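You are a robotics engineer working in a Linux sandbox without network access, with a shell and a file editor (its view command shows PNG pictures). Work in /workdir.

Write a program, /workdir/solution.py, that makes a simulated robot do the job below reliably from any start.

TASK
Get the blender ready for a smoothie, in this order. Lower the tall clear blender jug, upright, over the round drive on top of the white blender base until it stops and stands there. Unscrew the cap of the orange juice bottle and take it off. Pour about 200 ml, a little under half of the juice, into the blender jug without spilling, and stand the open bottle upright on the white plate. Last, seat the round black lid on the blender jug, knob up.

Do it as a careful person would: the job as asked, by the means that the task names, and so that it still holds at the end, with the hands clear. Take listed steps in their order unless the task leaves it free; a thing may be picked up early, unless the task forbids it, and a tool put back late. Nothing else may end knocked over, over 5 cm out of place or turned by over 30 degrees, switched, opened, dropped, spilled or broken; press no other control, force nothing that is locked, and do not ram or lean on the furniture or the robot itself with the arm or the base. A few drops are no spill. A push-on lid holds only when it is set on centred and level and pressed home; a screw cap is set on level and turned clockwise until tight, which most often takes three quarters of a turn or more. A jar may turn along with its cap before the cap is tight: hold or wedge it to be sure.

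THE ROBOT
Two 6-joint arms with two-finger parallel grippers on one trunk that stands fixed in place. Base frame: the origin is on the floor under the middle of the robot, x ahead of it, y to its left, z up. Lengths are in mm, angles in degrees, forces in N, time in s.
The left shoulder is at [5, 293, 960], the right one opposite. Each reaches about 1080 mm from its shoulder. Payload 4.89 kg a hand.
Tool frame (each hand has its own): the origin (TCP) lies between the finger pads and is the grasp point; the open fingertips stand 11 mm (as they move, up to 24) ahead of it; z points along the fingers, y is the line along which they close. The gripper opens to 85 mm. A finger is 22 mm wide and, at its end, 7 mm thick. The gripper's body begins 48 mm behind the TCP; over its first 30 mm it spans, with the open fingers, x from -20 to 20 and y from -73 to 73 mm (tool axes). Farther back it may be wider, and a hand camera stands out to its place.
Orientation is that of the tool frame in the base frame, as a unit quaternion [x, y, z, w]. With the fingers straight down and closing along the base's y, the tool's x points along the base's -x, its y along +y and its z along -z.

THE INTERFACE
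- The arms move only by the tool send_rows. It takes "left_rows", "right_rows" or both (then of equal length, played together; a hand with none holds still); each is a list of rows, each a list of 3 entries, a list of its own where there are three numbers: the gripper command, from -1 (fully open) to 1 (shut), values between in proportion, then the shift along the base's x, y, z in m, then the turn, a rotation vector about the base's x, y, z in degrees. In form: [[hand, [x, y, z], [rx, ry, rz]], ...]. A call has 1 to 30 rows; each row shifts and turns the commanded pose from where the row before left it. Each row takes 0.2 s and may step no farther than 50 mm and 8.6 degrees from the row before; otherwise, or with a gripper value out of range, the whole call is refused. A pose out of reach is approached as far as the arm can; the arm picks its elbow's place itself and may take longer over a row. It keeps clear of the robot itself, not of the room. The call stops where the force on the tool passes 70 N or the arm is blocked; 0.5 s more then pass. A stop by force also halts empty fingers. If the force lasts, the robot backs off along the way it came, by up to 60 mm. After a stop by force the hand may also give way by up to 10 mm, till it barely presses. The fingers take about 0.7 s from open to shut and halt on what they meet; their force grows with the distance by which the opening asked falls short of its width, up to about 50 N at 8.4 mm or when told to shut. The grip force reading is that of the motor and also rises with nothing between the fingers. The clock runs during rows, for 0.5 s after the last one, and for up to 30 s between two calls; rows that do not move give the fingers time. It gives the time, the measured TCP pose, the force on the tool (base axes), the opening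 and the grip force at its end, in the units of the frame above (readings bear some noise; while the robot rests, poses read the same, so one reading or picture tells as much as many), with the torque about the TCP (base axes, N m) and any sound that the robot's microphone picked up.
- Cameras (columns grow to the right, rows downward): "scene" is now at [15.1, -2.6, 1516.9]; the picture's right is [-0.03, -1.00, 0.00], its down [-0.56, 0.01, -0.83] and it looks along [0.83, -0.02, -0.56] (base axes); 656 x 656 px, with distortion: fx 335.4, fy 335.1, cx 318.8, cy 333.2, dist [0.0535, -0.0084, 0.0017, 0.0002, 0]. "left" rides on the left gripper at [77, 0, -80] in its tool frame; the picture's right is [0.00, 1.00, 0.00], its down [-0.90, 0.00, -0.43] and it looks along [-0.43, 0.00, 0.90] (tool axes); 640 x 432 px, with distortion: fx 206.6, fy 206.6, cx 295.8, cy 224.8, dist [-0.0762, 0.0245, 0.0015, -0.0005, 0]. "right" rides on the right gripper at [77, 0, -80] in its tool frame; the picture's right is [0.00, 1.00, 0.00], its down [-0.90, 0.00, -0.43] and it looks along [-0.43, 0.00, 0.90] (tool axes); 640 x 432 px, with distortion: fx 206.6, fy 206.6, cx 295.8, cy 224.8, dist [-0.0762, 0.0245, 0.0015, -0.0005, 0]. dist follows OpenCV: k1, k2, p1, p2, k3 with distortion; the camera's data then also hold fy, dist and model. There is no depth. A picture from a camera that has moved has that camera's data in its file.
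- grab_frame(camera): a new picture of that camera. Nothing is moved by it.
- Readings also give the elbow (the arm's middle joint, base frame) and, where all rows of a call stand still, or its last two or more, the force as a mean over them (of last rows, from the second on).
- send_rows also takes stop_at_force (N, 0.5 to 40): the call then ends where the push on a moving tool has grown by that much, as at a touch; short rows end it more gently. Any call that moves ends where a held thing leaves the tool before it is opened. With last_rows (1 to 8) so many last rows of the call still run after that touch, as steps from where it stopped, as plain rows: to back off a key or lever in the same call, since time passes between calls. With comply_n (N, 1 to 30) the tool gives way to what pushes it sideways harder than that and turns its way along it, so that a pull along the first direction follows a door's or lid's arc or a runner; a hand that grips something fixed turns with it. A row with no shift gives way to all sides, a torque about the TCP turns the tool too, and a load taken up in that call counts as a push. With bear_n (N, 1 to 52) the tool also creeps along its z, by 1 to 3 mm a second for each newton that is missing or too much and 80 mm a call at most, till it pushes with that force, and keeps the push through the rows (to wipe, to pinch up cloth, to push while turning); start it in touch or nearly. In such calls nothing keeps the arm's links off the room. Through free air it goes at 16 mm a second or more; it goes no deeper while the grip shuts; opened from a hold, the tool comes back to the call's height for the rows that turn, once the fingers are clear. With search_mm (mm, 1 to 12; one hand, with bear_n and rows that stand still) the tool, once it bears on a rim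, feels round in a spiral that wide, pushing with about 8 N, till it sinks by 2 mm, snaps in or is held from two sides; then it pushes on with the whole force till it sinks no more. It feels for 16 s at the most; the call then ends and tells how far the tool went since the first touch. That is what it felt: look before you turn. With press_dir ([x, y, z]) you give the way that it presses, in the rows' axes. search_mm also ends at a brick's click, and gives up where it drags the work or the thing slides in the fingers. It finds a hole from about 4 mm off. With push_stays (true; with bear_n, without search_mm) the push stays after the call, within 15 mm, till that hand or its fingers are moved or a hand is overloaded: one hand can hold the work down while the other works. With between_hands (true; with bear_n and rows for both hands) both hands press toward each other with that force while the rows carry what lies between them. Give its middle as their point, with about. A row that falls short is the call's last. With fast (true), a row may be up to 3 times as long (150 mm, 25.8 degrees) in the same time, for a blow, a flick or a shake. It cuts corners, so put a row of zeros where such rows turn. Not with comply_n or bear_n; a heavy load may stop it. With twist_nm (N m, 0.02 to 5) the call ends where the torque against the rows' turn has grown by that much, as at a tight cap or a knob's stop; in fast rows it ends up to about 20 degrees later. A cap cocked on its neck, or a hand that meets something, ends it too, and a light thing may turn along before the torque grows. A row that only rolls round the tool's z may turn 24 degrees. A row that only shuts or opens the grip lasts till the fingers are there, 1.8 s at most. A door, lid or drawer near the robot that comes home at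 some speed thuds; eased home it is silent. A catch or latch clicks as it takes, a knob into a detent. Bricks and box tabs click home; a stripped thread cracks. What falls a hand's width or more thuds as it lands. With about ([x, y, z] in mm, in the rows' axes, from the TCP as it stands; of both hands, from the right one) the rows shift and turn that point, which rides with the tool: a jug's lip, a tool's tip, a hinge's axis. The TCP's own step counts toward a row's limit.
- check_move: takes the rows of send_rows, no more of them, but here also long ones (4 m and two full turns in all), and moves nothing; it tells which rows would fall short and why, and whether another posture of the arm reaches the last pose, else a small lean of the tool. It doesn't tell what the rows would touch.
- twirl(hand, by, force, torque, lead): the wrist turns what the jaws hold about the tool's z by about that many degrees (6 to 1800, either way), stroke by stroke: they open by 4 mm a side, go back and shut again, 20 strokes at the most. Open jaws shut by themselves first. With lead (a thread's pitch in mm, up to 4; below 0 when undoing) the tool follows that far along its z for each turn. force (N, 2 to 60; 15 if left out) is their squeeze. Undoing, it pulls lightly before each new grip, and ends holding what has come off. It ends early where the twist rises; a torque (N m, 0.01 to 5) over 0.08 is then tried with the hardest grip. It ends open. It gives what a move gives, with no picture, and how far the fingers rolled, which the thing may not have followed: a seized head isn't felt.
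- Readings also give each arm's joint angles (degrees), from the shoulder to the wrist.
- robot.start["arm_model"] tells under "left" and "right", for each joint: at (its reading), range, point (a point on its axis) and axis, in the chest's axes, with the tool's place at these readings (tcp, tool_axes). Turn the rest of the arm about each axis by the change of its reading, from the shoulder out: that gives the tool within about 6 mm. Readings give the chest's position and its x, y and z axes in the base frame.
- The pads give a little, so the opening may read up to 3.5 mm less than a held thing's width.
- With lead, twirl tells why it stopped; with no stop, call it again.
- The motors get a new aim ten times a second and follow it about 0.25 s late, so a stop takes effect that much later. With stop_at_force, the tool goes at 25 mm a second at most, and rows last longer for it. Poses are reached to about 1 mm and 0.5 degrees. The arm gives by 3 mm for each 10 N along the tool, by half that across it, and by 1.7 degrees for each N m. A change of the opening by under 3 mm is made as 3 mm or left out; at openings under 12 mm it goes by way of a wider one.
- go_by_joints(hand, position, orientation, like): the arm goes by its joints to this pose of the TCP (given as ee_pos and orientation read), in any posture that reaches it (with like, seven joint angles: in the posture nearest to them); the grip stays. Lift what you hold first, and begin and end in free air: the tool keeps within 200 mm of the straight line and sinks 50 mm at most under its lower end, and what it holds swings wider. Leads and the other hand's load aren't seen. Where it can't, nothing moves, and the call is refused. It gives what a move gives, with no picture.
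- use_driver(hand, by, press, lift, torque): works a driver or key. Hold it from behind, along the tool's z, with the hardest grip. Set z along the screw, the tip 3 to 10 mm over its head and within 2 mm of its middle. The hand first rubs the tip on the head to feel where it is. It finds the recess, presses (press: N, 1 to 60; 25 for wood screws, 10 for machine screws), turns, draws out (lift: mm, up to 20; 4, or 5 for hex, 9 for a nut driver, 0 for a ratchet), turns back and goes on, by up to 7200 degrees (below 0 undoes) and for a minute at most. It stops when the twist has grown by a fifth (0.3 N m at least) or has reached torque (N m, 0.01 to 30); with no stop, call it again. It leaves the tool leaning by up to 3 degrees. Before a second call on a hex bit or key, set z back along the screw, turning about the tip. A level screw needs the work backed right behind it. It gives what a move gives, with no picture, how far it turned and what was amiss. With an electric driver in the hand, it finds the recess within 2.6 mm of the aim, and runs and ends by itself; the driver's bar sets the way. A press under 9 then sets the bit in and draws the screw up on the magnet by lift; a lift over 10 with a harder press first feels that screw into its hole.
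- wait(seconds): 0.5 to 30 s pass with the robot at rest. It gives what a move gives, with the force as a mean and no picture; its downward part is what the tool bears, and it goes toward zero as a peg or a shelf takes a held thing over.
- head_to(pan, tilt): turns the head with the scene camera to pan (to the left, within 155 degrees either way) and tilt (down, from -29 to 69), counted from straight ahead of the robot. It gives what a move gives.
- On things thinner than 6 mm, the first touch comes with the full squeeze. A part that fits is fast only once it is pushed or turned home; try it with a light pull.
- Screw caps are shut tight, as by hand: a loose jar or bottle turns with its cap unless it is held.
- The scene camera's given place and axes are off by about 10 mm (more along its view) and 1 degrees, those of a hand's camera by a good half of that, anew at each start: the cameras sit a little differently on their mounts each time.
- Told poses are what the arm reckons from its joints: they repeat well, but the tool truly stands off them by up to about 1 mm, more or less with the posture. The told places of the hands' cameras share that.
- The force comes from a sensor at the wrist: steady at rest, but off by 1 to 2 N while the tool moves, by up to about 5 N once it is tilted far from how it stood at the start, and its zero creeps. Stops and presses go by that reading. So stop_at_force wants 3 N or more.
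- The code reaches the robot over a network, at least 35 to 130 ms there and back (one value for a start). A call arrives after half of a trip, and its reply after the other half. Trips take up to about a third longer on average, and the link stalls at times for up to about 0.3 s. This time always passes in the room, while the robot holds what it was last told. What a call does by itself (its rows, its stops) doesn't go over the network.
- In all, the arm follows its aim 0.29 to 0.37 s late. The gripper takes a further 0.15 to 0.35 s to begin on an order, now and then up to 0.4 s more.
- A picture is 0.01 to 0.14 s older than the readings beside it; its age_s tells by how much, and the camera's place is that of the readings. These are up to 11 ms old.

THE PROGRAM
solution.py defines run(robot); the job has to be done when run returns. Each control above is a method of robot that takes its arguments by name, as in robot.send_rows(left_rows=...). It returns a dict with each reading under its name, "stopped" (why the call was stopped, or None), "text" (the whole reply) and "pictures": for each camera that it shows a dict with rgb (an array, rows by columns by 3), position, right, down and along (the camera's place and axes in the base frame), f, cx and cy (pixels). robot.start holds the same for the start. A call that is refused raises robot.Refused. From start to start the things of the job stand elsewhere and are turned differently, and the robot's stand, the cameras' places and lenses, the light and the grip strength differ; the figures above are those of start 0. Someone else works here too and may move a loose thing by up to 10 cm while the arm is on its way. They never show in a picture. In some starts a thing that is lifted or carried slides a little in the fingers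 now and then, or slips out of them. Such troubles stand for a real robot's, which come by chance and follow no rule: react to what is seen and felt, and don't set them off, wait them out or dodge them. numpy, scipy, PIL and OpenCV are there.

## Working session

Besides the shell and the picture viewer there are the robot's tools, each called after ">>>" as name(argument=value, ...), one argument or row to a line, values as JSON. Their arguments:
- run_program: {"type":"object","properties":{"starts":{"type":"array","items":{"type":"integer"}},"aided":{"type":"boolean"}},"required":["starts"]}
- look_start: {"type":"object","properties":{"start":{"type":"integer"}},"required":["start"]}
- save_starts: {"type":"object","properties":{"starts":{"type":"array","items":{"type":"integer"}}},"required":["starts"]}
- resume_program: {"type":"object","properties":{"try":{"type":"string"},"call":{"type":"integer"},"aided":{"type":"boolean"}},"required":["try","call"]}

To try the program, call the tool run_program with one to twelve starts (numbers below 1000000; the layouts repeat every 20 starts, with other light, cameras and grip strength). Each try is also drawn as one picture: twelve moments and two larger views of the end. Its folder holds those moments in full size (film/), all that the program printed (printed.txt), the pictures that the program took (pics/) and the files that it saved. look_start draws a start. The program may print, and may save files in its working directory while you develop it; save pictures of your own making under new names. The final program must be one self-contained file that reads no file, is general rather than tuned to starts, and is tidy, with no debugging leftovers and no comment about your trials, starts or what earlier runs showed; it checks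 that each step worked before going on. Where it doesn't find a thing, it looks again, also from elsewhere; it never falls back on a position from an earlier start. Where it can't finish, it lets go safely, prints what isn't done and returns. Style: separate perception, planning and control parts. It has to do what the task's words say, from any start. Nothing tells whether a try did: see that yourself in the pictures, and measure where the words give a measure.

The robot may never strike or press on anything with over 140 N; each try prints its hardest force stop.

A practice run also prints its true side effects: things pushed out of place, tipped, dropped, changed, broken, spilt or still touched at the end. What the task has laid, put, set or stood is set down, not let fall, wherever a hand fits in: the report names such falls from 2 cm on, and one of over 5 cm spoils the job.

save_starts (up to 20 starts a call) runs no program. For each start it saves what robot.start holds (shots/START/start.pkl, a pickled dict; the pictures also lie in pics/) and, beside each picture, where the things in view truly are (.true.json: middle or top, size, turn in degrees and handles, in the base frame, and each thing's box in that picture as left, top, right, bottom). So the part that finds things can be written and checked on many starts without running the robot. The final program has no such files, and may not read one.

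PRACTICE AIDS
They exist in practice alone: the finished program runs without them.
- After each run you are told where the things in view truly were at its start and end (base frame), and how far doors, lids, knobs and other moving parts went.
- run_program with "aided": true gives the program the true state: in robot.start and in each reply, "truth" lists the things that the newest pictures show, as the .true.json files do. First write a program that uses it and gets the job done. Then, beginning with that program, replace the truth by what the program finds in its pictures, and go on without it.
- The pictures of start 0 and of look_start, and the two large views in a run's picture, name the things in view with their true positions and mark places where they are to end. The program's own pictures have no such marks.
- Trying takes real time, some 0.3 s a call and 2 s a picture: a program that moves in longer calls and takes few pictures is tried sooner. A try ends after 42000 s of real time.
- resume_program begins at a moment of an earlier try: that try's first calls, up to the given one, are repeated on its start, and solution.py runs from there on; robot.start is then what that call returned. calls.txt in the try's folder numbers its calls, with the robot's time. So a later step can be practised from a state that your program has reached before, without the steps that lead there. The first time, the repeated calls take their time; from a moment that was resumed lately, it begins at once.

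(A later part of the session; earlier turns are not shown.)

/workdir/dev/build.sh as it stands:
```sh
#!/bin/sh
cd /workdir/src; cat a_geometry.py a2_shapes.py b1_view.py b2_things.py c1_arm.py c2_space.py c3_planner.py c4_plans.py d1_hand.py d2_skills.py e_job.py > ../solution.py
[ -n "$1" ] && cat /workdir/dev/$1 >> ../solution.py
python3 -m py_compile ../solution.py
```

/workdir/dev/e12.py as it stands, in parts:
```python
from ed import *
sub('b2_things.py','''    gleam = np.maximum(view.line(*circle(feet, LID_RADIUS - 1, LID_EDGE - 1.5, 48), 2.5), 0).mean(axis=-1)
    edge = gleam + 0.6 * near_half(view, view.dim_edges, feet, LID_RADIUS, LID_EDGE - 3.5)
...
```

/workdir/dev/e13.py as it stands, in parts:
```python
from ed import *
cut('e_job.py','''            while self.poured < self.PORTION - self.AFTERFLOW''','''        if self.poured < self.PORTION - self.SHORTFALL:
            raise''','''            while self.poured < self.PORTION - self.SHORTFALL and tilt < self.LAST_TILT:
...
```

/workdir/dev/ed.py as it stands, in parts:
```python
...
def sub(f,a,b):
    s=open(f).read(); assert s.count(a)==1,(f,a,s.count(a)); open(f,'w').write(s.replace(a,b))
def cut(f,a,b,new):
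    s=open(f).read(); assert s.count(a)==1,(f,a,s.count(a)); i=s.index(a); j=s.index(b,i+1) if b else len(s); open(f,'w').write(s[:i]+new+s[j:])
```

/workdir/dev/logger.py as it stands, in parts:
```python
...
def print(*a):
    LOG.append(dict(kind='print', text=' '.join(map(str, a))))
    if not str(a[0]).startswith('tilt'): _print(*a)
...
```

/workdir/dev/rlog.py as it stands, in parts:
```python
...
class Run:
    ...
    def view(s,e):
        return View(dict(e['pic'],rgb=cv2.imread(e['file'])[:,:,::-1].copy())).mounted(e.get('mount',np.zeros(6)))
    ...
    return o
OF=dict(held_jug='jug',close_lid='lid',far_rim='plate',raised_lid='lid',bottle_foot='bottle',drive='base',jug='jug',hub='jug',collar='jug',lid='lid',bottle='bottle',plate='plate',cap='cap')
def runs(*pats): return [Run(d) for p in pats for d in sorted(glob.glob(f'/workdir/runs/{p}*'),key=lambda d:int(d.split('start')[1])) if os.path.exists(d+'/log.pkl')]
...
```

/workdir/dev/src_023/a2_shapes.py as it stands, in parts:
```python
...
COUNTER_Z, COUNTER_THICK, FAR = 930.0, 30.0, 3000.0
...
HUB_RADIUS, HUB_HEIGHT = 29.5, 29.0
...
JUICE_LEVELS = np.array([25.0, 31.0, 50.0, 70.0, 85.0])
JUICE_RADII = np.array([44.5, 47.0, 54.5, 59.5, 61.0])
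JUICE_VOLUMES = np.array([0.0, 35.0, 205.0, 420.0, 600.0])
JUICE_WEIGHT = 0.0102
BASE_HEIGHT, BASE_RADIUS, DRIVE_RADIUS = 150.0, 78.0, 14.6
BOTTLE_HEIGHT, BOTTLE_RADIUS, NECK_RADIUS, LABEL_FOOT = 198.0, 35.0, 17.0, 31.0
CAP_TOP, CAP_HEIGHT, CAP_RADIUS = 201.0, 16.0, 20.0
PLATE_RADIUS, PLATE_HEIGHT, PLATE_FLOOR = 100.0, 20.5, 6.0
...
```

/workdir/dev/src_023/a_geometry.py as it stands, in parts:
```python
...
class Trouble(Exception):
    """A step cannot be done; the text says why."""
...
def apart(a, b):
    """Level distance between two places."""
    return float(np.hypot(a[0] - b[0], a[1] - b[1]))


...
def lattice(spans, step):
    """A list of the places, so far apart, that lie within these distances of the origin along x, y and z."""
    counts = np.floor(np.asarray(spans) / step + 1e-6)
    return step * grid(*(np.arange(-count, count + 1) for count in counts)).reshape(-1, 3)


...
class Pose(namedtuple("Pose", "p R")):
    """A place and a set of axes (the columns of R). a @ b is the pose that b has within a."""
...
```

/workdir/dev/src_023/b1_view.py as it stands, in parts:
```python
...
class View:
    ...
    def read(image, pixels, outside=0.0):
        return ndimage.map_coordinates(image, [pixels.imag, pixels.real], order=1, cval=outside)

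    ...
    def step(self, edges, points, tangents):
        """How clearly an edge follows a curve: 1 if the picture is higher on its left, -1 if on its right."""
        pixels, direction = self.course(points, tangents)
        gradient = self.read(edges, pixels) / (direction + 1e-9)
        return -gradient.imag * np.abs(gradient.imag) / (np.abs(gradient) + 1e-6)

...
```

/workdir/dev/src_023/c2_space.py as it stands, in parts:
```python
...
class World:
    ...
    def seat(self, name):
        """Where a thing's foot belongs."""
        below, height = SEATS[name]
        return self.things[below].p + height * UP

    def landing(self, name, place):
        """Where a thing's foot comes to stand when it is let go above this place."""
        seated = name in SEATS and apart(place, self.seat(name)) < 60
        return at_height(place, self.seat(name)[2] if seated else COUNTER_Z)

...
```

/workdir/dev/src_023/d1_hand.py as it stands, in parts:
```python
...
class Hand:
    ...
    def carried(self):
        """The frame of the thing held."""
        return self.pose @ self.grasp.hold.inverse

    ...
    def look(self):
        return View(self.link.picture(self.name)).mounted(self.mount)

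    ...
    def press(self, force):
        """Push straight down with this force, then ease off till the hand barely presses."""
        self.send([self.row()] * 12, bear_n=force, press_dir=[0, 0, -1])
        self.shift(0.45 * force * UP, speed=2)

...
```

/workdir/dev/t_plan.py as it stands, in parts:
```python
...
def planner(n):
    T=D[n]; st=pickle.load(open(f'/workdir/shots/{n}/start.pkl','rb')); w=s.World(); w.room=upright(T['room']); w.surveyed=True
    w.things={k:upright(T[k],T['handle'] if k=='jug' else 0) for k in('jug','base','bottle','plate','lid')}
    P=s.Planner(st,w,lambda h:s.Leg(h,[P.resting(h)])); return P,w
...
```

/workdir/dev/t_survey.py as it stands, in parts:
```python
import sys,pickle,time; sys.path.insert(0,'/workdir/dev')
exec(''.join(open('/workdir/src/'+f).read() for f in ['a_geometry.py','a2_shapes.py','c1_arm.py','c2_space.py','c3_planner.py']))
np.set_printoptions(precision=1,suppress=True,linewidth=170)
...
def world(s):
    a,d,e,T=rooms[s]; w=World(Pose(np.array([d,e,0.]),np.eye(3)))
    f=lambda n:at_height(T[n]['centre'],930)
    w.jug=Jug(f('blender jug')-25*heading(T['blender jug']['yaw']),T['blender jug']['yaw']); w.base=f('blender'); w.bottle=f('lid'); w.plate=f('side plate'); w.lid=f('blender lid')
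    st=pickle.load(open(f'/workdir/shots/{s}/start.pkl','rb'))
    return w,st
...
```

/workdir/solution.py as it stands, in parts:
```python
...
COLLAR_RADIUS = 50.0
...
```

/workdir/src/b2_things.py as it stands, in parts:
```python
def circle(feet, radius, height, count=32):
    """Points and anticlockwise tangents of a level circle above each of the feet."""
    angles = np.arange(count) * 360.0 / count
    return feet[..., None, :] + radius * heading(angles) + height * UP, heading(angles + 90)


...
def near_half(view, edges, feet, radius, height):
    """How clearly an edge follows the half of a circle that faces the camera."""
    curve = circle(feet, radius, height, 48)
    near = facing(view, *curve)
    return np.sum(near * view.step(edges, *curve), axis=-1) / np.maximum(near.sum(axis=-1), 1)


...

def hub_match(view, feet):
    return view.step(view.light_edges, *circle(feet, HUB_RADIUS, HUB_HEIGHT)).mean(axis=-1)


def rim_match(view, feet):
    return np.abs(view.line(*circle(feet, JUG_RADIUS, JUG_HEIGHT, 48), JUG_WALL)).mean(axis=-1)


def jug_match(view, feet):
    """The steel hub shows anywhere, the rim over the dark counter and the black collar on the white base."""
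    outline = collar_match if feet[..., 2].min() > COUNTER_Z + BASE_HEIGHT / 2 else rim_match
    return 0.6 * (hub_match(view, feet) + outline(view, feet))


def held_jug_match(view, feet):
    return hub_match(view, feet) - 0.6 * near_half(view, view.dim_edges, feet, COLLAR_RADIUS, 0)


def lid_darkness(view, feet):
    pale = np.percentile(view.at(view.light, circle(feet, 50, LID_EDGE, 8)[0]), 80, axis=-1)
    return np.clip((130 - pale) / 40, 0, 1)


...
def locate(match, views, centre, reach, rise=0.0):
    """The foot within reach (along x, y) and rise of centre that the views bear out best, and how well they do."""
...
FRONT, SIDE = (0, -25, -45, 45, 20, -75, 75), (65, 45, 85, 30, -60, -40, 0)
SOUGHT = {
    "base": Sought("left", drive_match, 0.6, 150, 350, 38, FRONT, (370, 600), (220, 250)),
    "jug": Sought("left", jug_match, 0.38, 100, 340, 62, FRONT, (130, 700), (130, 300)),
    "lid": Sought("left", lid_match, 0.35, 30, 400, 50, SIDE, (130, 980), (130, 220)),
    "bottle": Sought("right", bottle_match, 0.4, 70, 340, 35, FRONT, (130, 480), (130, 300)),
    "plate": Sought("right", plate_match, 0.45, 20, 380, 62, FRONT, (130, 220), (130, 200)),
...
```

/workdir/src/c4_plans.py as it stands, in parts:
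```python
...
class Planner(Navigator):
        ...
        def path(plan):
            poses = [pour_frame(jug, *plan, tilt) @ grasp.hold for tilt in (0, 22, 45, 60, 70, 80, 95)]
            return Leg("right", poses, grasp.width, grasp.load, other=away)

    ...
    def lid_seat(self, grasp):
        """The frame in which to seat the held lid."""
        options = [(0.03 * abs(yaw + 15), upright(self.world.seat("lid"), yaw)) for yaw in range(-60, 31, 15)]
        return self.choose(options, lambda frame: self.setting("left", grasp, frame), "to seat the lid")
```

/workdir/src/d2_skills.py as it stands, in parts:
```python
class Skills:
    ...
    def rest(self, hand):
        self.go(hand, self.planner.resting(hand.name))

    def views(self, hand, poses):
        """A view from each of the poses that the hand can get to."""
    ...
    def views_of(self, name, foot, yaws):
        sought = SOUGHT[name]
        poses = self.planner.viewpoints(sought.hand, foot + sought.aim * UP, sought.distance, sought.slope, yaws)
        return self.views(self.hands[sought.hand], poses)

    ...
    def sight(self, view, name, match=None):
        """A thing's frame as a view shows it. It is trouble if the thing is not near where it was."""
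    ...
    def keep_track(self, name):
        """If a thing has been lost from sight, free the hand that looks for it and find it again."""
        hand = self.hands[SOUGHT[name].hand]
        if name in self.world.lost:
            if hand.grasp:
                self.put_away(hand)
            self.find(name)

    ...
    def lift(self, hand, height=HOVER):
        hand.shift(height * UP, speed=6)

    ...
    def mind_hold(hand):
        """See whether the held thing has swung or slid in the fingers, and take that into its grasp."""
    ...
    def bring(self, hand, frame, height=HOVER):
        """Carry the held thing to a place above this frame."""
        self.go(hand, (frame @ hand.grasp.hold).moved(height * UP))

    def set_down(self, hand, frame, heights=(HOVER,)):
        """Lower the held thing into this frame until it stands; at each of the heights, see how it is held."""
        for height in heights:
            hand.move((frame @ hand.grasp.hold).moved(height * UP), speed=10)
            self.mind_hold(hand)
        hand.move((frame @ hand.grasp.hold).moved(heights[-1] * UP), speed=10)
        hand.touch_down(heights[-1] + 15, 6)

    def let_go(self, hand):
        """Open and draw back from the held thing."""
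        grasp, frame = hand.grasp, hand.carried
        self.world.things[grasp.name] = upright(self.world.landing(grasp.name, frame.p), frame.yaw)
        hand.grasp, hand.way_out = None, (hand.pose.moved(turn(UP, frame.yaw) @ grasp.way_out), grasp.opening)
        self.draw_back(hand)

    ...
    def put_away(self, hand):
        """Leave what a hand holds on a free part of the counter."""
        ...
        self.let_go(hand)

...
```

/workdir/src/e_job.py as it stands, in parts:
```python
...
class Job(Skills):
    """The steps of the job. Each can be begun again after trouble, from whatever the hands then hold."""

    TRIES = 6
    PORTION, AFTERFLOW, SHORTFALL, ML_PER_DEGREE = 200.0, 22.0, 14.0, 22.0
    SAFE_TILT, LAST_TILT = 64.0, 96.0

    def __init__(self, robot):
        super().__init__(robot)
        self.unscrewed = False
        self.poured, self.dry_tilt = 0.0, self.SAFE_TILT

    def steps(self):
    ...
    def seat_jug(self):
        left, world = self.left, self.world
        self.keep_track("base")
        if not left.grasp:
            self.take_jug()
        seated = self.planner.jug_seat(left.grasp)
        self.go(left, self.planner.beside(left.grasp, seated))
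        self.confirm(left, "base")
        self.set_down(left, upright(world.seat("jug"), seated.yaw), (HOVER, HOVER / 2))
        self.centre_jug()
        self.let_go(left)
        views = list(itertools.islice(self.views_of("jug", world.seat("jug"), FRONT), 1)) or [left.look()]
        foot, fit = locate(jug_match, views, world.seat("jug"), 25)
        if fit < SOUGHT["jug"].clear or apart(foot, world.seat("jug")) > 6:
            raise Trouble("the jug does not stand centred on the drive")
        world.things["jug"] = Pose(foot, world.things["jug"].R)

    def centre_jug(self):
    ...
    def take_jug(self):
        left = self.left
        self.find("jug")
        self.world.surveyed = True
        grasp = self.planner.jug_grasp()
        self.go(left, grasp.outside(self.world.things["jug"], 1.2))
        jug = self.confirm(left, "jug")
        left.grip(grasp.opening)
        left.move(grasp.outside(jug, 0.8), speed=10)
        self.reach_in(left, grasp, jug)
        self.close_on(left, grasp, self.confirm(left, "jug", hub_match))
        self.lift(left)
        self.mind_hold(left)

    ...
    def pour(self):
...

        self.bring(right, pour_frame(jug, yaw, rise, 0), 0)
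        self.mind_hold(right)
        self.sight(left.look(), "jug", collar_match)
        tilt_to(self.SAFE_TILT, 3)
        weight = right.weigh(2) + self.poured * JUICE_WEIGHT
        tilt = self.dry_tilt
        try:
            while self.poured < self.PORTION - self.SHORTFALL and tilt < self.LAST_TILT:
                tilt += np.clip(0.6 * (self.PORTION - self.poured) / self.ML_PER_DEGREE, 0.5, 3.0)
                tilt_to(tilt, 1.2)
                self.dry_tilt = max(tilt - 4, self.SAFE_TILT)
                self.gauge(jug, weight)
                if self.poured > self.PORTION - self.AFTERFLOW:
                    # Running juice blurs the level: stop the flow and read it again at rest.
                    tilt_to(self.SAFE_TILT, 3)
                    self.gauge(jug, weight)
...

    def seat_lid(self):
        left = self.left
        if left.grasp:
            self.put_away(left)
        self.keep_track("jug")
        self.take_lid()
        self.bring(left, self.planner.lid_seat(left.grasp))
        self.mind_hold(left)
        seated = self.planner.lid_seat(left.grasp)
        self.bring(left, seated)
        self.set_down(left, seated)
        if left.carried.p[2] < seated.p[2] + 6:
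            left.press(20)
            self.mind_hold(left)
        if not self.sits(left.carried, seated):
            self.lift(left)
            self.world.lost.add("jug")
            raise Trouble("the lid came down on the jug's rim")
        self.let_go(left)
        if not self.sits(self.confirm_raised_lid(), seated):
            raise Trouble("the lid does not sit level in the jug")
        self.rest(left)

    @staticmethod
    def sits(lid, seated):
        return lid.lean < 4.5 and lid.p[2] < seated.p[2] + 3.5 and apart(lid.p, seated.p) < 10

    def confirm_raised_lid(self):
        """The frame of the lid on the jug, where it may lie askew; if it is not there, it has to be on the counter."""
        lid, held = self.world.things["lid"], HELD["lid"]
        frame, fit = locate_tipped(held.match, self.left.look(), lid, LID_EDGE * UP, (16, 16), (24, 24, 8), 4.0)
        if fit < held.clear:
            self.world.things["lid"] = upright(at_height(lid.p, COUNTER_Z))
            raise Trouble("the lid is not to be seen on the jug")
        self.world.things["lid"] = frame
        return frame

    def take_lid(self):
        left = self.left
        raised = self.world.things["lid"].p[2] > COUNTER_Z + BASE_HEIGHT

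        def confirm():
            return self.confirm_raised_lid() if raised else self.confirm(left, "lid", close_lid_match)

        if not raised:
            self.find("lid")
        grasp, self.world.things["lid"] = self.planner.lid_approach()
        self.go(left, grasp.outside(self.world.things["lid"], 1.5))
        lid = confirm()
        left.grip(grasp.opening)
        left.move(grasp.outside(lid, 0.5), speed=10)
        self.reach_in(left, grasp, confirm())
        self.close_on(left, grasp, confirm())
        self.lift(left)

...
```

View /workdir/runs/030_start412/film.png

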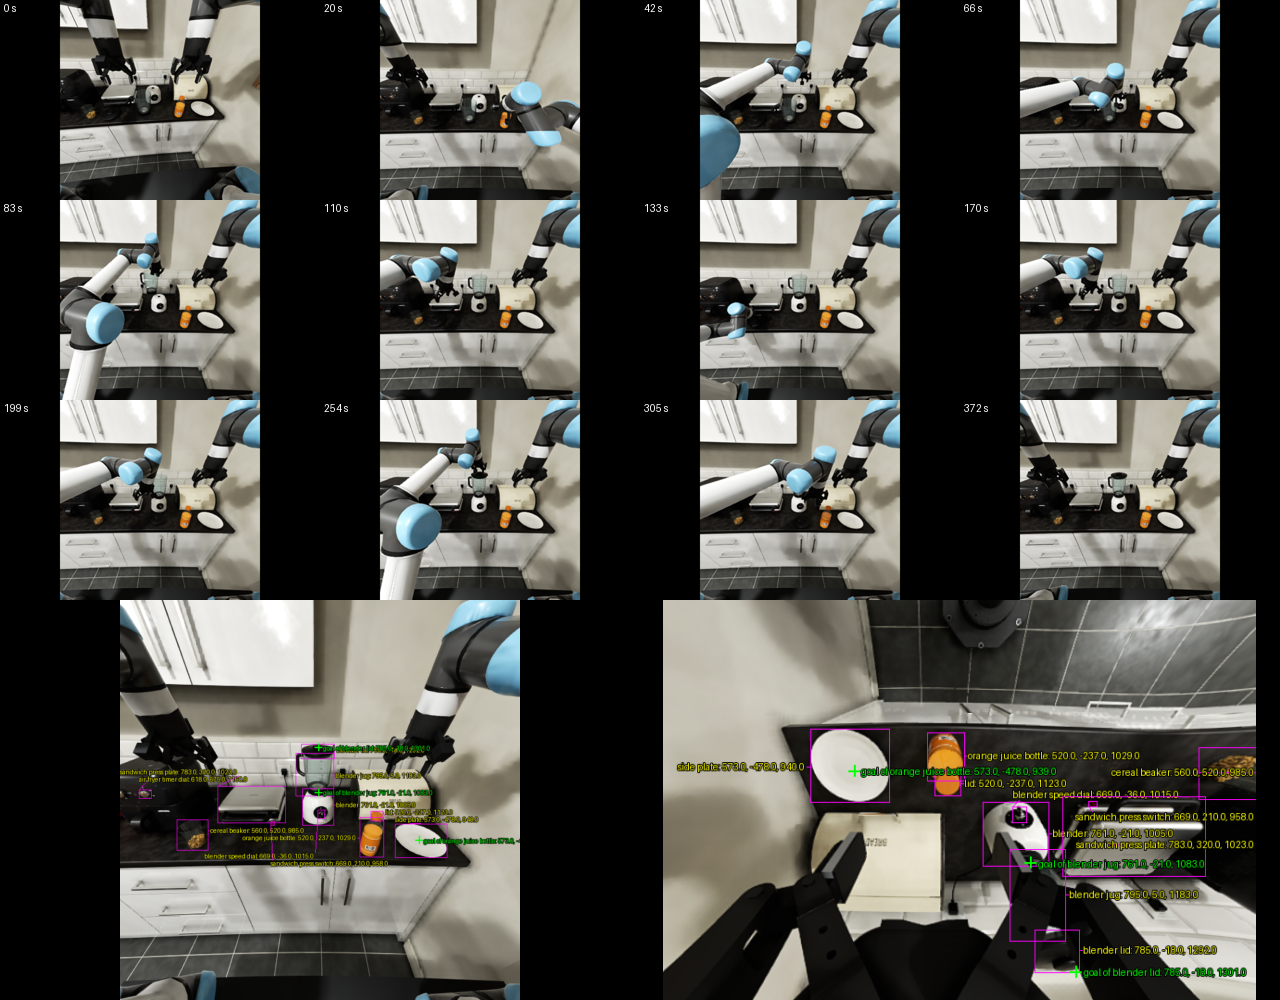

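```bash
cd /workdir/dev && python3 - <<'EOF'
from ed import *
sub('b2_things.py','''def hub_match(view, feet):
    return view.step(view.light_edges, *circle(feet, HUB_RADIUS, HUB_HEIGHT)).mean(axis=-1)
''','''def hub_match(view, feet):
    """The steel hub at the jug's bottom, or else the portion of juice that covers it."""
    hub = view.step(view.light_edges, *circle(feet, HUB_RADIUS, HUB_HEIGHT))
    juice = view.step(view.orange_edges, *circle(feet, PORTION_RADIUS, PORTION_LEVEL))
    return np.maximum(hub.mean(axis=-1), juice.mean(axis=-1))
''')
sub('a2_shapes.py','''JUICE_WEIGHT = 0.0102
''','''JUICE_WEIGHT = 0.0102
PORTION = 200.0
PORTION_LEVEL, PORTION_RADIUS = (np.interp(PORTION, JUICE_VOLUMES, sizes) for sizes in (JUICE_LEVELS, JUICE_RADII))
''')
s=open('e_job.py').read().replace('self.PORTION','PORTION').replace('PORTION, AFTERFLOW, SHORTFALL, ML_PER_DEGREE = 200.0, 22.0','AFTERFLOW, SHORTFALL, ML_PER_DEGREE = 22.0'); open('e_job.py','w').write(s)
cut('e_job.py','    def seat_lid(self):','    @staticmethod\n    def sits','''    def seat_lid(self):
        if self.left.grasp:
            self.put_away(self.left)
        self.keep_track("jug")
        if not self.world.seated("jug"):
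            if self.world.raised("lid"):
                self.take_lid()
                self.put_away(self.left)
            self.seat_jug()
        self.take_lid()
        try:
            self.put_lid_on()
        except Trouble:
            # A lid that slips or jams may push the jug aside.
            self.world.lost.add("jug")
            raise
        self.rest(self.left)

    def put_lid_on(self):
        left = self.left
        self.bring(left, self.planner.lid_seat(left.grasp))
        self.mind_hold(left)
        seated = self.planner.lid_seat(left.grasp)
        self.bring(left, seated)
        self.set_down(left, seated)
        if left.carried.p[2] < seated.p[2] + 6:
            left.press(20)
            self.mind_hold(left)
        if not self.sits(left.carried, seated):
            self.lift(left)
            raise Trouble("the lid came down on the jug's rim")
        self.let_go(left)
        if not self.sits(self.confirm_raised_lid(), seated):
            raise Trouble("the lid does not sit level in the jug")

''')
sub('e_job.py','''        raised = self.world.things["lid"].p[2] > COUNTER_Z + BASE_HEIGHT
''','''        raised = self.world.raised("lid")
''')
sub('e_job.py','''        foot, fit = locate(jug_match, views, world.seat("jug"), 25)
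        if fit < SOUGHT["jug"].clear or apart(foot, world.seat("jug")) > 6:
            raise Trouble("the jug does not stand centred on the drive")
        world.things["jug"] = Pose(foot, world.things["jug"].R)
''','''        world.things["jug"] = self.sight(views[0], "jug")
        if not world.seated("jug"):
            raise Trouble("the jug does not stand centred on the drive")
''')
sub('e_job.py','''        views = list(itertools.islice(self.views_of("jug", world.seat("jug"), FRONT), 1)) or [left.look()]
        world.things["jug"] = self.sight(views[0], "jug")
''','''        view = next(self.views_of("jug", world.seat("jug"), FRONT), None) or left.look()
        world.things["jug"] = self.sight(view, "jug")
''')
sub('c2_space.py','''    def landing(self''','''    def seated(self, name):
        return np.linalg.norm(self.things[name].p - self.seat(name)) < 6

    def raised(self, name):
        return self.things[name].p[2] > COUNTER_Z + BASE_HEIGHT / 2

    def landing(self''')
EOF
cat ../src/b1_view.py | head -90; sed -n 50,85p ../src/e_job.py
```

```text
# ======================================================================================
# Perception
# ======================================================================================

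class View:
    """One picture with its camera, read at places given in the base frame.

    Places in the picture are complex numbers, column + 1j * row. The map orange is about 1 on juice,
    label and cap, and about 0 on white, grey and black things.
    """

    def __init__(self, picture):
        axes = Rotation.from_matrix(np.array([picture["right"], picture["down"], picture["along"]]).T)
        self.picture, self.pose = picture, Pose(np.array(picture["position"], float), axes.as_matrix())
        colour = ndimage.gaussian_filter(picture["rgb"].astype(np.float32), (0.7, 0.7, 0))
        red, blue = colour[..., 0], colour[..., 2]
        self.light = colour.mean(axis=2)
        self.dim = np.log(self.light + 4)
        self.orange = np.clip((0.7 * red - blue - 6) / (0.3 * red + 20), 0, 1)
        self.light_edges = self.edges(self.light, 1.5)
        self.dim_edges = self.edges(self.dim, 0.03)
        self.orange_edges = self.edges(red - blue, 6.0)

    def posed(self, pose):
        other = copy.copy(self)
        other.pose = pose
        return other

    def mounted(self, mount):
        """The same view with its camera's pose corrected by a shift and a rotation vector in its own axes."""
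        return self.posed(self.pose @ Pose(mount[:3], Rotation.from_rotvec(mount[3:], degrees=True).as_matrix()))

    def within(self, frame):
        """The same view, read at places given in this frame."""
        return self.posed(frame.inverse @ self.pose)

    @staticmethod
    def edges(image, floor):
        """The gradient, scaled so that it is about 1 long on every edge that is steeper than floor."""
        down, right = np.gradient(ndimage.gaussian_filter(image, 0.5))
        return (right + 1j * down) / (ndimage.maximum_filter(np.hypot(right, down), 5) + floor)

    def pixels(self, points):
        local = self.pose.inner(points)
        depth = np.maximum(local[..., 2], 1e-3)
        x, y = local[..., 0] / depth, local[..., 1] / depth
        k1, k2, p1, p2, k3 = self.picture["dist"]
        r2 = np.minimum(x * x + y * y, 4.0)
        scale = 1 + r2 * (k1 + r2 * (k2 + r2 * k3))
        column = self.picture["f"] * (x * scale + 2 * p1 * x * y + p2 * (r2 + 2 * x * x)) + self.picture["cx"]
        row = self.picture["fy"] * (y * scale + 2 * p2 * x * y + p1 * (r2 + 2 * y * y)) + self.picture["cy"]
        return column + 1j * row

    @staticmethod
    def read(image, pixels, outside=0.0):
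        return ndimage.map_coordinates(image, [pixels.imag, pixels.real], order=1, cval=outside)

    def at(self, image, points):
        return self.read(image, self.pixels(points))

    def course(self, points, tangents):
        """Where a curve's points lie in the picture, and the curve's direction there."""
        pixels = self.pixels(points)
        step = self.pixels(points + 0.1 * unit(tangents)) - pixels
        return pixels, step / (np.abs(step) + 1e-9)

    def step(self, edges, points, tangents):
        """How clearly an edge follows a curve: 1 if the picture is higher on its left, -1 if on its right."""
        pixels, direction = self.course(points, tangents)
        gradient = self.read(edges, pixels) / (direction + 1e-9)
        return -gradient.imag * np.abs(gradient.imag) / (np.abs(gradient) + 1e-6)

    def contrast(self, points, tangents, width):
        """By how much the picture is paler this far (mm) to the left of a curve than to its right, up to 1."""
        pixels, direction = self.course(points, tangents)
        across = 1j * direction * width * self.picture["f"] / np.linalg.norm(points - self.pose.p, axis=-1)
        left, right = (self.read(self.dim, pixels + side * across, np.nan) for side in (-1, 1))
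        return np.nan_to_num(np.clip(left - right, -1, 1))

    def line(self, points, tangents, width):
        """How clearly a line of this width (mm) follows a curve: 1 for a pale one, -1 for a dark one."""
        pixels, direction = self.course(points, tangents)
        half = np.maximum(0.5 * width * self.picture["f"] / np.linalg.norm(points - self.pose.p, axis=-1), 1.2)
        left, right = ((self.read(self.light_edges, pixels + side * 1j * half * direction) / (direction + 1e-9)).imag
                       for side in (-1, 1))
        return np.maximum(np.minimum(left, -right), 0) - np.maximum(np.minimum(-left, right), 0)


        self.rest(self.left)

    def seat_jug(self):
        left, world = self.left, self.world
        self.keep_track("base")
        if not left.grasp:
            self.take_jug()
        seated = self.planner.jug_seat(left.grasp)
        self.go(left, self.planner.beside(left.grasp, seated))
        self.confirm(left, "base")
        self.set_down(left, upright(world.seat("jug"), seated.yaw), (HOVER, HOVER / 2))
        self.centre_jug()
        self.let_go(left)
        view = next(self.views_of("jug", world.seat("jug"), FRONT), None) or left.look()
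        world.things["jug"] = self.sight(view, "jug")
        if not world.seated("jug"):
            raise Trouble("the jug does not stand centred on the drive")

    def centre_jug(self):
        """Once it stands, the jug shows exactly where it is, however it is held; shift it if it is off centre."""
        left, seat = self.left, self.world.seat("jug")
        foot, fit = locate(held_jug_match, [left.look()], seat, 15)
        if fit > HELD["jug"].clear and apart(foot, seat) > 3:
            left.move(left.pose.moved(6 * UP), left.pose.moved(6 * UP + seat - foot), speed=3)
            left.touch_down(20, 6)

    def take_jug(self):
        left = self.left
        self.find("jug")
        self.world.surveyed = True
        grasp = self.planner.jug_grasp()
        self.go(left, grasp.outside(self.world.things["jug"], 1.2))
        jug = self.confirm(left, "jug")
        left.grip(grasp.opening)
        left.move(grasp.outside(jug, 0.8), speed=10)
        self.reach_in(left, grasp, jug)
```

```bash
cd /workdir/dev && python3 - <<'EOF'
from ed import *
sub('e_job.py','''        world.things["jug"] = self.sight(view, "jug")
        if not world.seated("jug"):
''','''        foot, fit = locate(jug_match, [view], world.seat("jug"), 25)
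        world.things["jug"] = Pose(foot, world.things["jug"].R)
        if fit < SOUGHT["jug"].clear or not world.seated("jug"):
''')
EOF
./build.sh; head -12 lib.py
cat > t_hub.py <<'EOF'
from rlog import *
import multiprocessing as mp
def one(d):
    r=Run(d); out=[]
    for e in r.L:
        if e['kind']=='locate' and e['match']=='jug_match' and e['n']==1 and e['where'].endswith('find') and 'take_jug' in e['where']:
            v=r.view(e['grab']); room=e['grab']['T']
            feet=e['foot']+lattice([200,350,0],4.0)
            a=np.concatenate([v.step(v.orange_edges,*circle(p,PORTION_RADIUS,PORTION_LEVEL)).mean(axis=-1) for p in np.array_split(feet,5)])
            b=np.concatenate([jug_match(v,p) for p in np.array_split(feet,5)])
            far=np.linalg.norm(feet-e['foot'],axis=1)>30
            out.append((round(e['fit'],2),round(float(a.max()),2),round(float(b[far].max()),2)))
    return r.name,out
if __name__=='__main__':
    ds=[os.path.basename(d) for p in ('029','022') for d in sorted(glob.glob(f'/workdir/runs/{p}*'))]
    with mp.Pool(4) as P:
        for n,o in P.map(one,ds): print(n,[tuple(map(float,x)) for x in o])
EOF
python3 t_hub.py
```

```text
import sys,pickle,time,glob,cv2,os
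sys.path.insert(0,'/workdir/dev')
for _f in sorted(glob.glob('/workdir/src/*.py'),key=lambda f:os.path.basename(f).replace('a_','a1')): exec(compile(open(_f).read(),_f,'exec'))
np.set_printoptions(precision=2,suppress=True,linewidth=170)
from survey import logs,S
def toolpose(e):
    h=e['cam']; return Pose(np.array(e['read'][h+'_ee_pos']),Rotation.from_quat(e['read'][h+'_orientation']).as_matrix())
def truth(L):
    T={t['name']:t for e in L for t in e['truth']}; f=lambda n:at_height(T[n]['centre'],930)
    return dict(jug=f('blender jug')-25*heading(T['blender jug']['yaw']),handle=T['blender jug']['yaw'],base=f('blender'),bottle=f('lid'),plate=f('side plate'),lid=f('blender lid'))
def crop(v,curves,size=480,g=.55,pad=12,dots=True):
    uv=np.concatenate([v.pixels(c).ravel() for c in curves]); m=(uv.real.max()+uv.real.min())/2+.5j*(uv.imag.max()+uv.imag.min()); h=max(np.ptp(uv.real),np.ptp(uv.imag))/2+padmultiprocessing.pool.RemoteTraceback: 
"""
Traceback (most recent call last):
  File "/workdir/dev/t_hub.py", line 7, in one
    v=r.view(e['grab']); room=e['grab']['T']
  File "/workdir/dev/rlog.py", line 16, in view
    return View(dict(e['pic'],rgb=cv2.imread(e['file'])[:,:,::-1].copy())).mounted(e.get('mount',np.zeros(6)))
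                                             ~^^^^^^^^
KeyError: 'file'
"""

The above exception was the direct cause of the following exception:

Traceback (most recent call last):
  File "/workdir/dev/t_hub.py", line 17, in <module>
    for n,o in P.map(one,ds): print(n,[tuple(map(float,x)) for x in o])
               ~~~~~^^^^^^^^
KeyError: 'file'
```

```bash
cd /workdir/dev && for d in ../runs/022_start0 ../runs/029_start4 ../runs/030_start412 ../runs/023_start100; do ls $d/pics | grep -c png; done; df -h /workdir | tail -1; sed -i "s/if e\['kind'\]=='locate' and e\['match'\]/if e['kind']=='locate' and 'file' in e['grab'] and e['match']/" t_hub.py; python3 t_hub.py
```

```text
0
34
64
54
/dev/vda        252G  2.6G   79G   4% /
029_start121 [(0.58, 0.24, 0.26)]
029_start215 [(0.57, 0.35, 0.35)]
029_start243 [(0.62, 0.23, 0.3)]
029_start36 [(0.75, 0.33, 0.24)]
029_start4 [(0.59, 0.24, 0.29)]
029_start405 [(0.49, 0.23, 0.26)]
029_start412 [(0.53, 0.16, 0.25)]
029_start421 [(0.59, 0.24, 0.27)]
029_start437 [(0.62, 0.32, 0.23), (0.58, 0.35, 0.25)]
029_start448 [(0.54, 0.25, 0.31)]
029_start7 [(0.71, 0.16, 0.25)]
022_start0 []
022_start1 []
022_start11 []
022_start13 []
022_start14 []
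022_start15 []
022_start19 []
022_start23 []
022_start4 []
022_start6 []
022_start8 []
022_start9 []ls: cannot access '../runs/022_start0/pics': No such file or directory
```

```bash
cd /workdir/dev && python3 - <<'EOF'
from ed import *
cut('b2_things.py','def hub_match','def rim_match','''def hub_match(view, feet):
    return view.step(view.light_edges, *circle(feet, HUB_RADIUS, HUB_HEIGHT)).mean(axis=-1)


def bottom_match(view, feet):
    """The steel hub at the jug's bottom, or else the portion of juice that covers it."""
    juice = view.step(view.orange_edges, *circle(feet, PORTION_RADIUS, PORTION_LEVEL))
    return np.maximum(hub_match(view, feet), juice.mean(axis=-1))


''')
cut('b2_things.py','def jug_match','def lid_darkness','''def jug_match(view, feet):
    """The jug's rim shows over the dark counter, and its black collar on the white base."""
    raised = feet[..., 2].min() > COUNTER_Z + BASE_HEIGHT / 2
    inside, outline = (bottom_match, collar_match) if raised else (hub_match, rim_match)
    return 0.6 * (inside(view, feet) + outline(view, feet))


def held_jug_match(view, feet):
    return bottom_match(view, feet) - 0.6 * near_half(view, view.dim_edges, feet, COLLAR_RADIUS, 0)


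''')
sub('e_job.py','self.confirm(left, "jug", hub_match)','self.confirm(left, "jug", bottom_match)')
EOF
sed -i "s/OF=dict(/OF=dict(bottom='jug',/" rlog.py
cat > reseat.py <<'EOF'
_lid = Job.seat_lid
def _forced(self):
    if not hasattr(self, 'forced'):
        self.forced = True; self.world.lost.add("jug")
        real = self.world.seated
        def once(name):
            self.world.seated = real
            return False
        self.world.seated = once
    return _lid(self)
Job.seat_lid = _forced
EOF
./build.sh; cd ..; python3 dev/mock.py 2>&1 | tail -8; dev/build.sh logger.py; cat dev/reseat.py >> solution.py
```

```text
                              ~~~~~~~~~~^^^^^^^^^^^^^^^^^^^^^^^^^^
  File "/workdir/solution.py", line 1287, in sight
    foot, fit = locate(match, [view], frame.p, 12)
                ~~~~~~^^^^^^^^^^^^^^^^^^^^^^^^^^^^
  File "/workdir/dev/mock.py", line 69, in locate
    p=f.th[by[match]].p; ok=(np.abs(p-centre)[:2]<=np.broadcast_to(reach,2)+1).all() and abs(p[2]-centre[2])<8+rise
           ~~^^^^^^^
KeyError: <function bottom_match at 0x7f5e3cada8e0>
```

```bash
cd /workdir && grep -n "hub_match" dev/mock.py | cut -c1-250; sed -i "s/\(S\|s\|m\|M\)\?\.\?hub_match:/&/" dev/mock.py; sed -n 55,80p dev/mock.py | cut -c1-260
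```

```text
67:    by={s.held_jug_match:"jug",s.close_lid_match:'lid',s.far_rim_match:'plate',s.bottle_foot_match:'bottle',s.raised_lid_match:'lid',s.drive_match:'base',s.jug_match:'jug',s.hub_match:'jug',s.collar_match:'jug',s.lid_match:'lid',s.bottle_match:'bo
                n,rel=f.held[h][:2]
                if n=='jug' and len(f.held[h])==2 and d[2]>0:
                    hold=rel.inverse; al=s.unit(s.at_height(hold.R[:,2],0)); rel=(s.tipping(hold.p,-3*np.sign(np.cross(al,hold.p)[2])*al[:2])@hold).inverse; f.held[h]=(n,rel,1)
                f.th[n]=p@rel
                if n=='bottle':
                    f.poured=max(f.poured,17*(f.th[n].lean-74))
                    if f.capped: f.th['cap']=f.th[n].moved(185*UP)
                if stop_at_force and d[2]<0 and f.th[n].p[2]<f.support(n):
                    f.pose[h]=old; f.th[n]=old@rel; return f.read('force')
        return f.read()
def test(n,T,verbose=False):
    f=Fake(n,T); out=[]
    by={s.held_jug_match:"jug",s.close_lid_match:'lid',s.far_rim_match:'plate',s.bottle_foot_match:'bottle',s.raised_lid_match:'lid',s.drive_match:'base',s.jug_match:'jug',s.hub_match:'jug',s.collar_match:'jug',s.lid_match:'lid',s.bottle_match:'bottle',s.plate
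    def locate(match,views,centre,reach,rise=0):
        p=f.th[by[match]].p; ok=(np.abs(p-centre)[:2]<=np.broadcast_to(reach,2)+1).all() and abs(p[2]-centre[2])<8+rise
        return (s.at_height(p,p[2] if rise else centre[2]),.9) if ok else (centre,0.)
    s.locate=locate; s.find_room=lambda v:upright(T['room']); s.find_mount=lambda *a:np.zeros(6); s.find_handle=lambda *a:(f.th['jug'].yaw,3); s.juice_volume=lambda *a:f.poured
    s.locate_tipped=lambda match,view,frame,*a,**k:(f.th[by[match]]@upright(s.ORIGIN,frame.yaw-f.th[by[match]].yaw),.9)
    s.print=lambda *a:out.append(' '.join(map(str,a)))
    ch=[]
    def choose(self,options,legs,what,orig=ORIG):
        r=orig(self,options,legs,what); m=min((v,k) for l in legs(r) for k,v in self.margins(l).items()); d=[o[0] for o in options if o[1] is r][0]
        if m[0]<12 or d>9+12*('watch' in what) or verbose: ch.append(f'{what[3:]}:{m[1]} {m[0]:.0f}/d{d:.0f}')
        return r
    s.Navigator.choose=choose
    t=time.time(); s.run(f)
```

```bash
cd /workdir && sed -i "s/s.hub_match:'jug',/s.bottom_match:'jug',/" dev/mock.py && dev/build.sh && python3 dev/mock.py 2>&1 | tail -22 | cut -c1-200; cat dev/reseat.py >> solution.py; python3 dev/mock.py 2>&1 | tail -22 | cut -c1-200; dev/build.sh logger.py; cat dev/reseat.py >> solution.py
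```

```text
0 3s calls 178 pics 54 rows 880 [] []
1 2s calls 180 pics 54 rows 881 [] []
2 2s calls 180 pics 54 rows 888 [] []
3 2s calls 179 pics 54 rows 880 [] []
4 3s calls 180 pics 54 rows 892 [] []
5 2s calls 179 pics 54 rows 887 [] []
6 2s calls 179 pics 54 rows 874 [] []
7 3s calls 188 pics 55 rows 947 ['unscrew the cap:other arm 22/d18'] []
8 2s calls 179 pics 54 rows 879 [] []
9 1s calls 180 pics 54 rows 894 [] []
11 2s calls 178 pics 54 rows 863 [] []
12 2s calls 189 pics 55 rows 931 ['unscrew the cap:other arm 22/d17'] []
13 2s calls 179 pics 54 rows 888 ['put the cap down:lid 34/d10'] []
14 2s calls 179 pics 54 rows 874 [] []
15 1s calls 177 pics 54 rows 861 [] []
16 4s calls 180 pics 54 rows 893 [] []
17 4s calls 179 pics 54 rows 875 [] []
18 3s calls 180 pics 54 rows 871 [] []
19 2s calls 178 pics 54 rows 877 [] []
0 3s calls 214 pics 68 rows 1020 [] []
1 2s calls 216 pics 68 rows 1023 [] []
2 2s calls 216 pics 68 rows 1018 [] []
3 2s calls 216 pics 68 rows 1016 [] []
4 3s calls 216 pics 68 rows 1032 [] []
5 3s calls 216 pics 68 rows 1035 [] []
6 2s calls 215 pics 68 rows 1023 [] []
7 4s calls 224 pics 69 rows 1087 ['unscrew the cap:other arm 22/d18'] []
8 2s calls 215 pics 68 rows 1018 [] []
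9 2s calls 216 pics 68 rows 1035 [] []
11 3s calls 214 pics 68 rows 1005 [] []
12 3s calls 225 pics 69 rows 1071 ['unscrew the cap:other arm 22/d17'] []
13 2s calls 216 pics 68 rows 1031 ['put the cap down:lid 34/d10'] []
14 2s calls 215 pics 68 rows 1018 [] []
15 2s calls 213 pics 68 rows 1004 [] []
16 5s calls 216 pics 68 rows 1035 [] []
17 4s calls 215 pics 68 rows 1014 [] []
18 3s calls 216 pics 68 rows 1010 [] []
19 2s calls 214 pics 68 rows 1013 [] []
```

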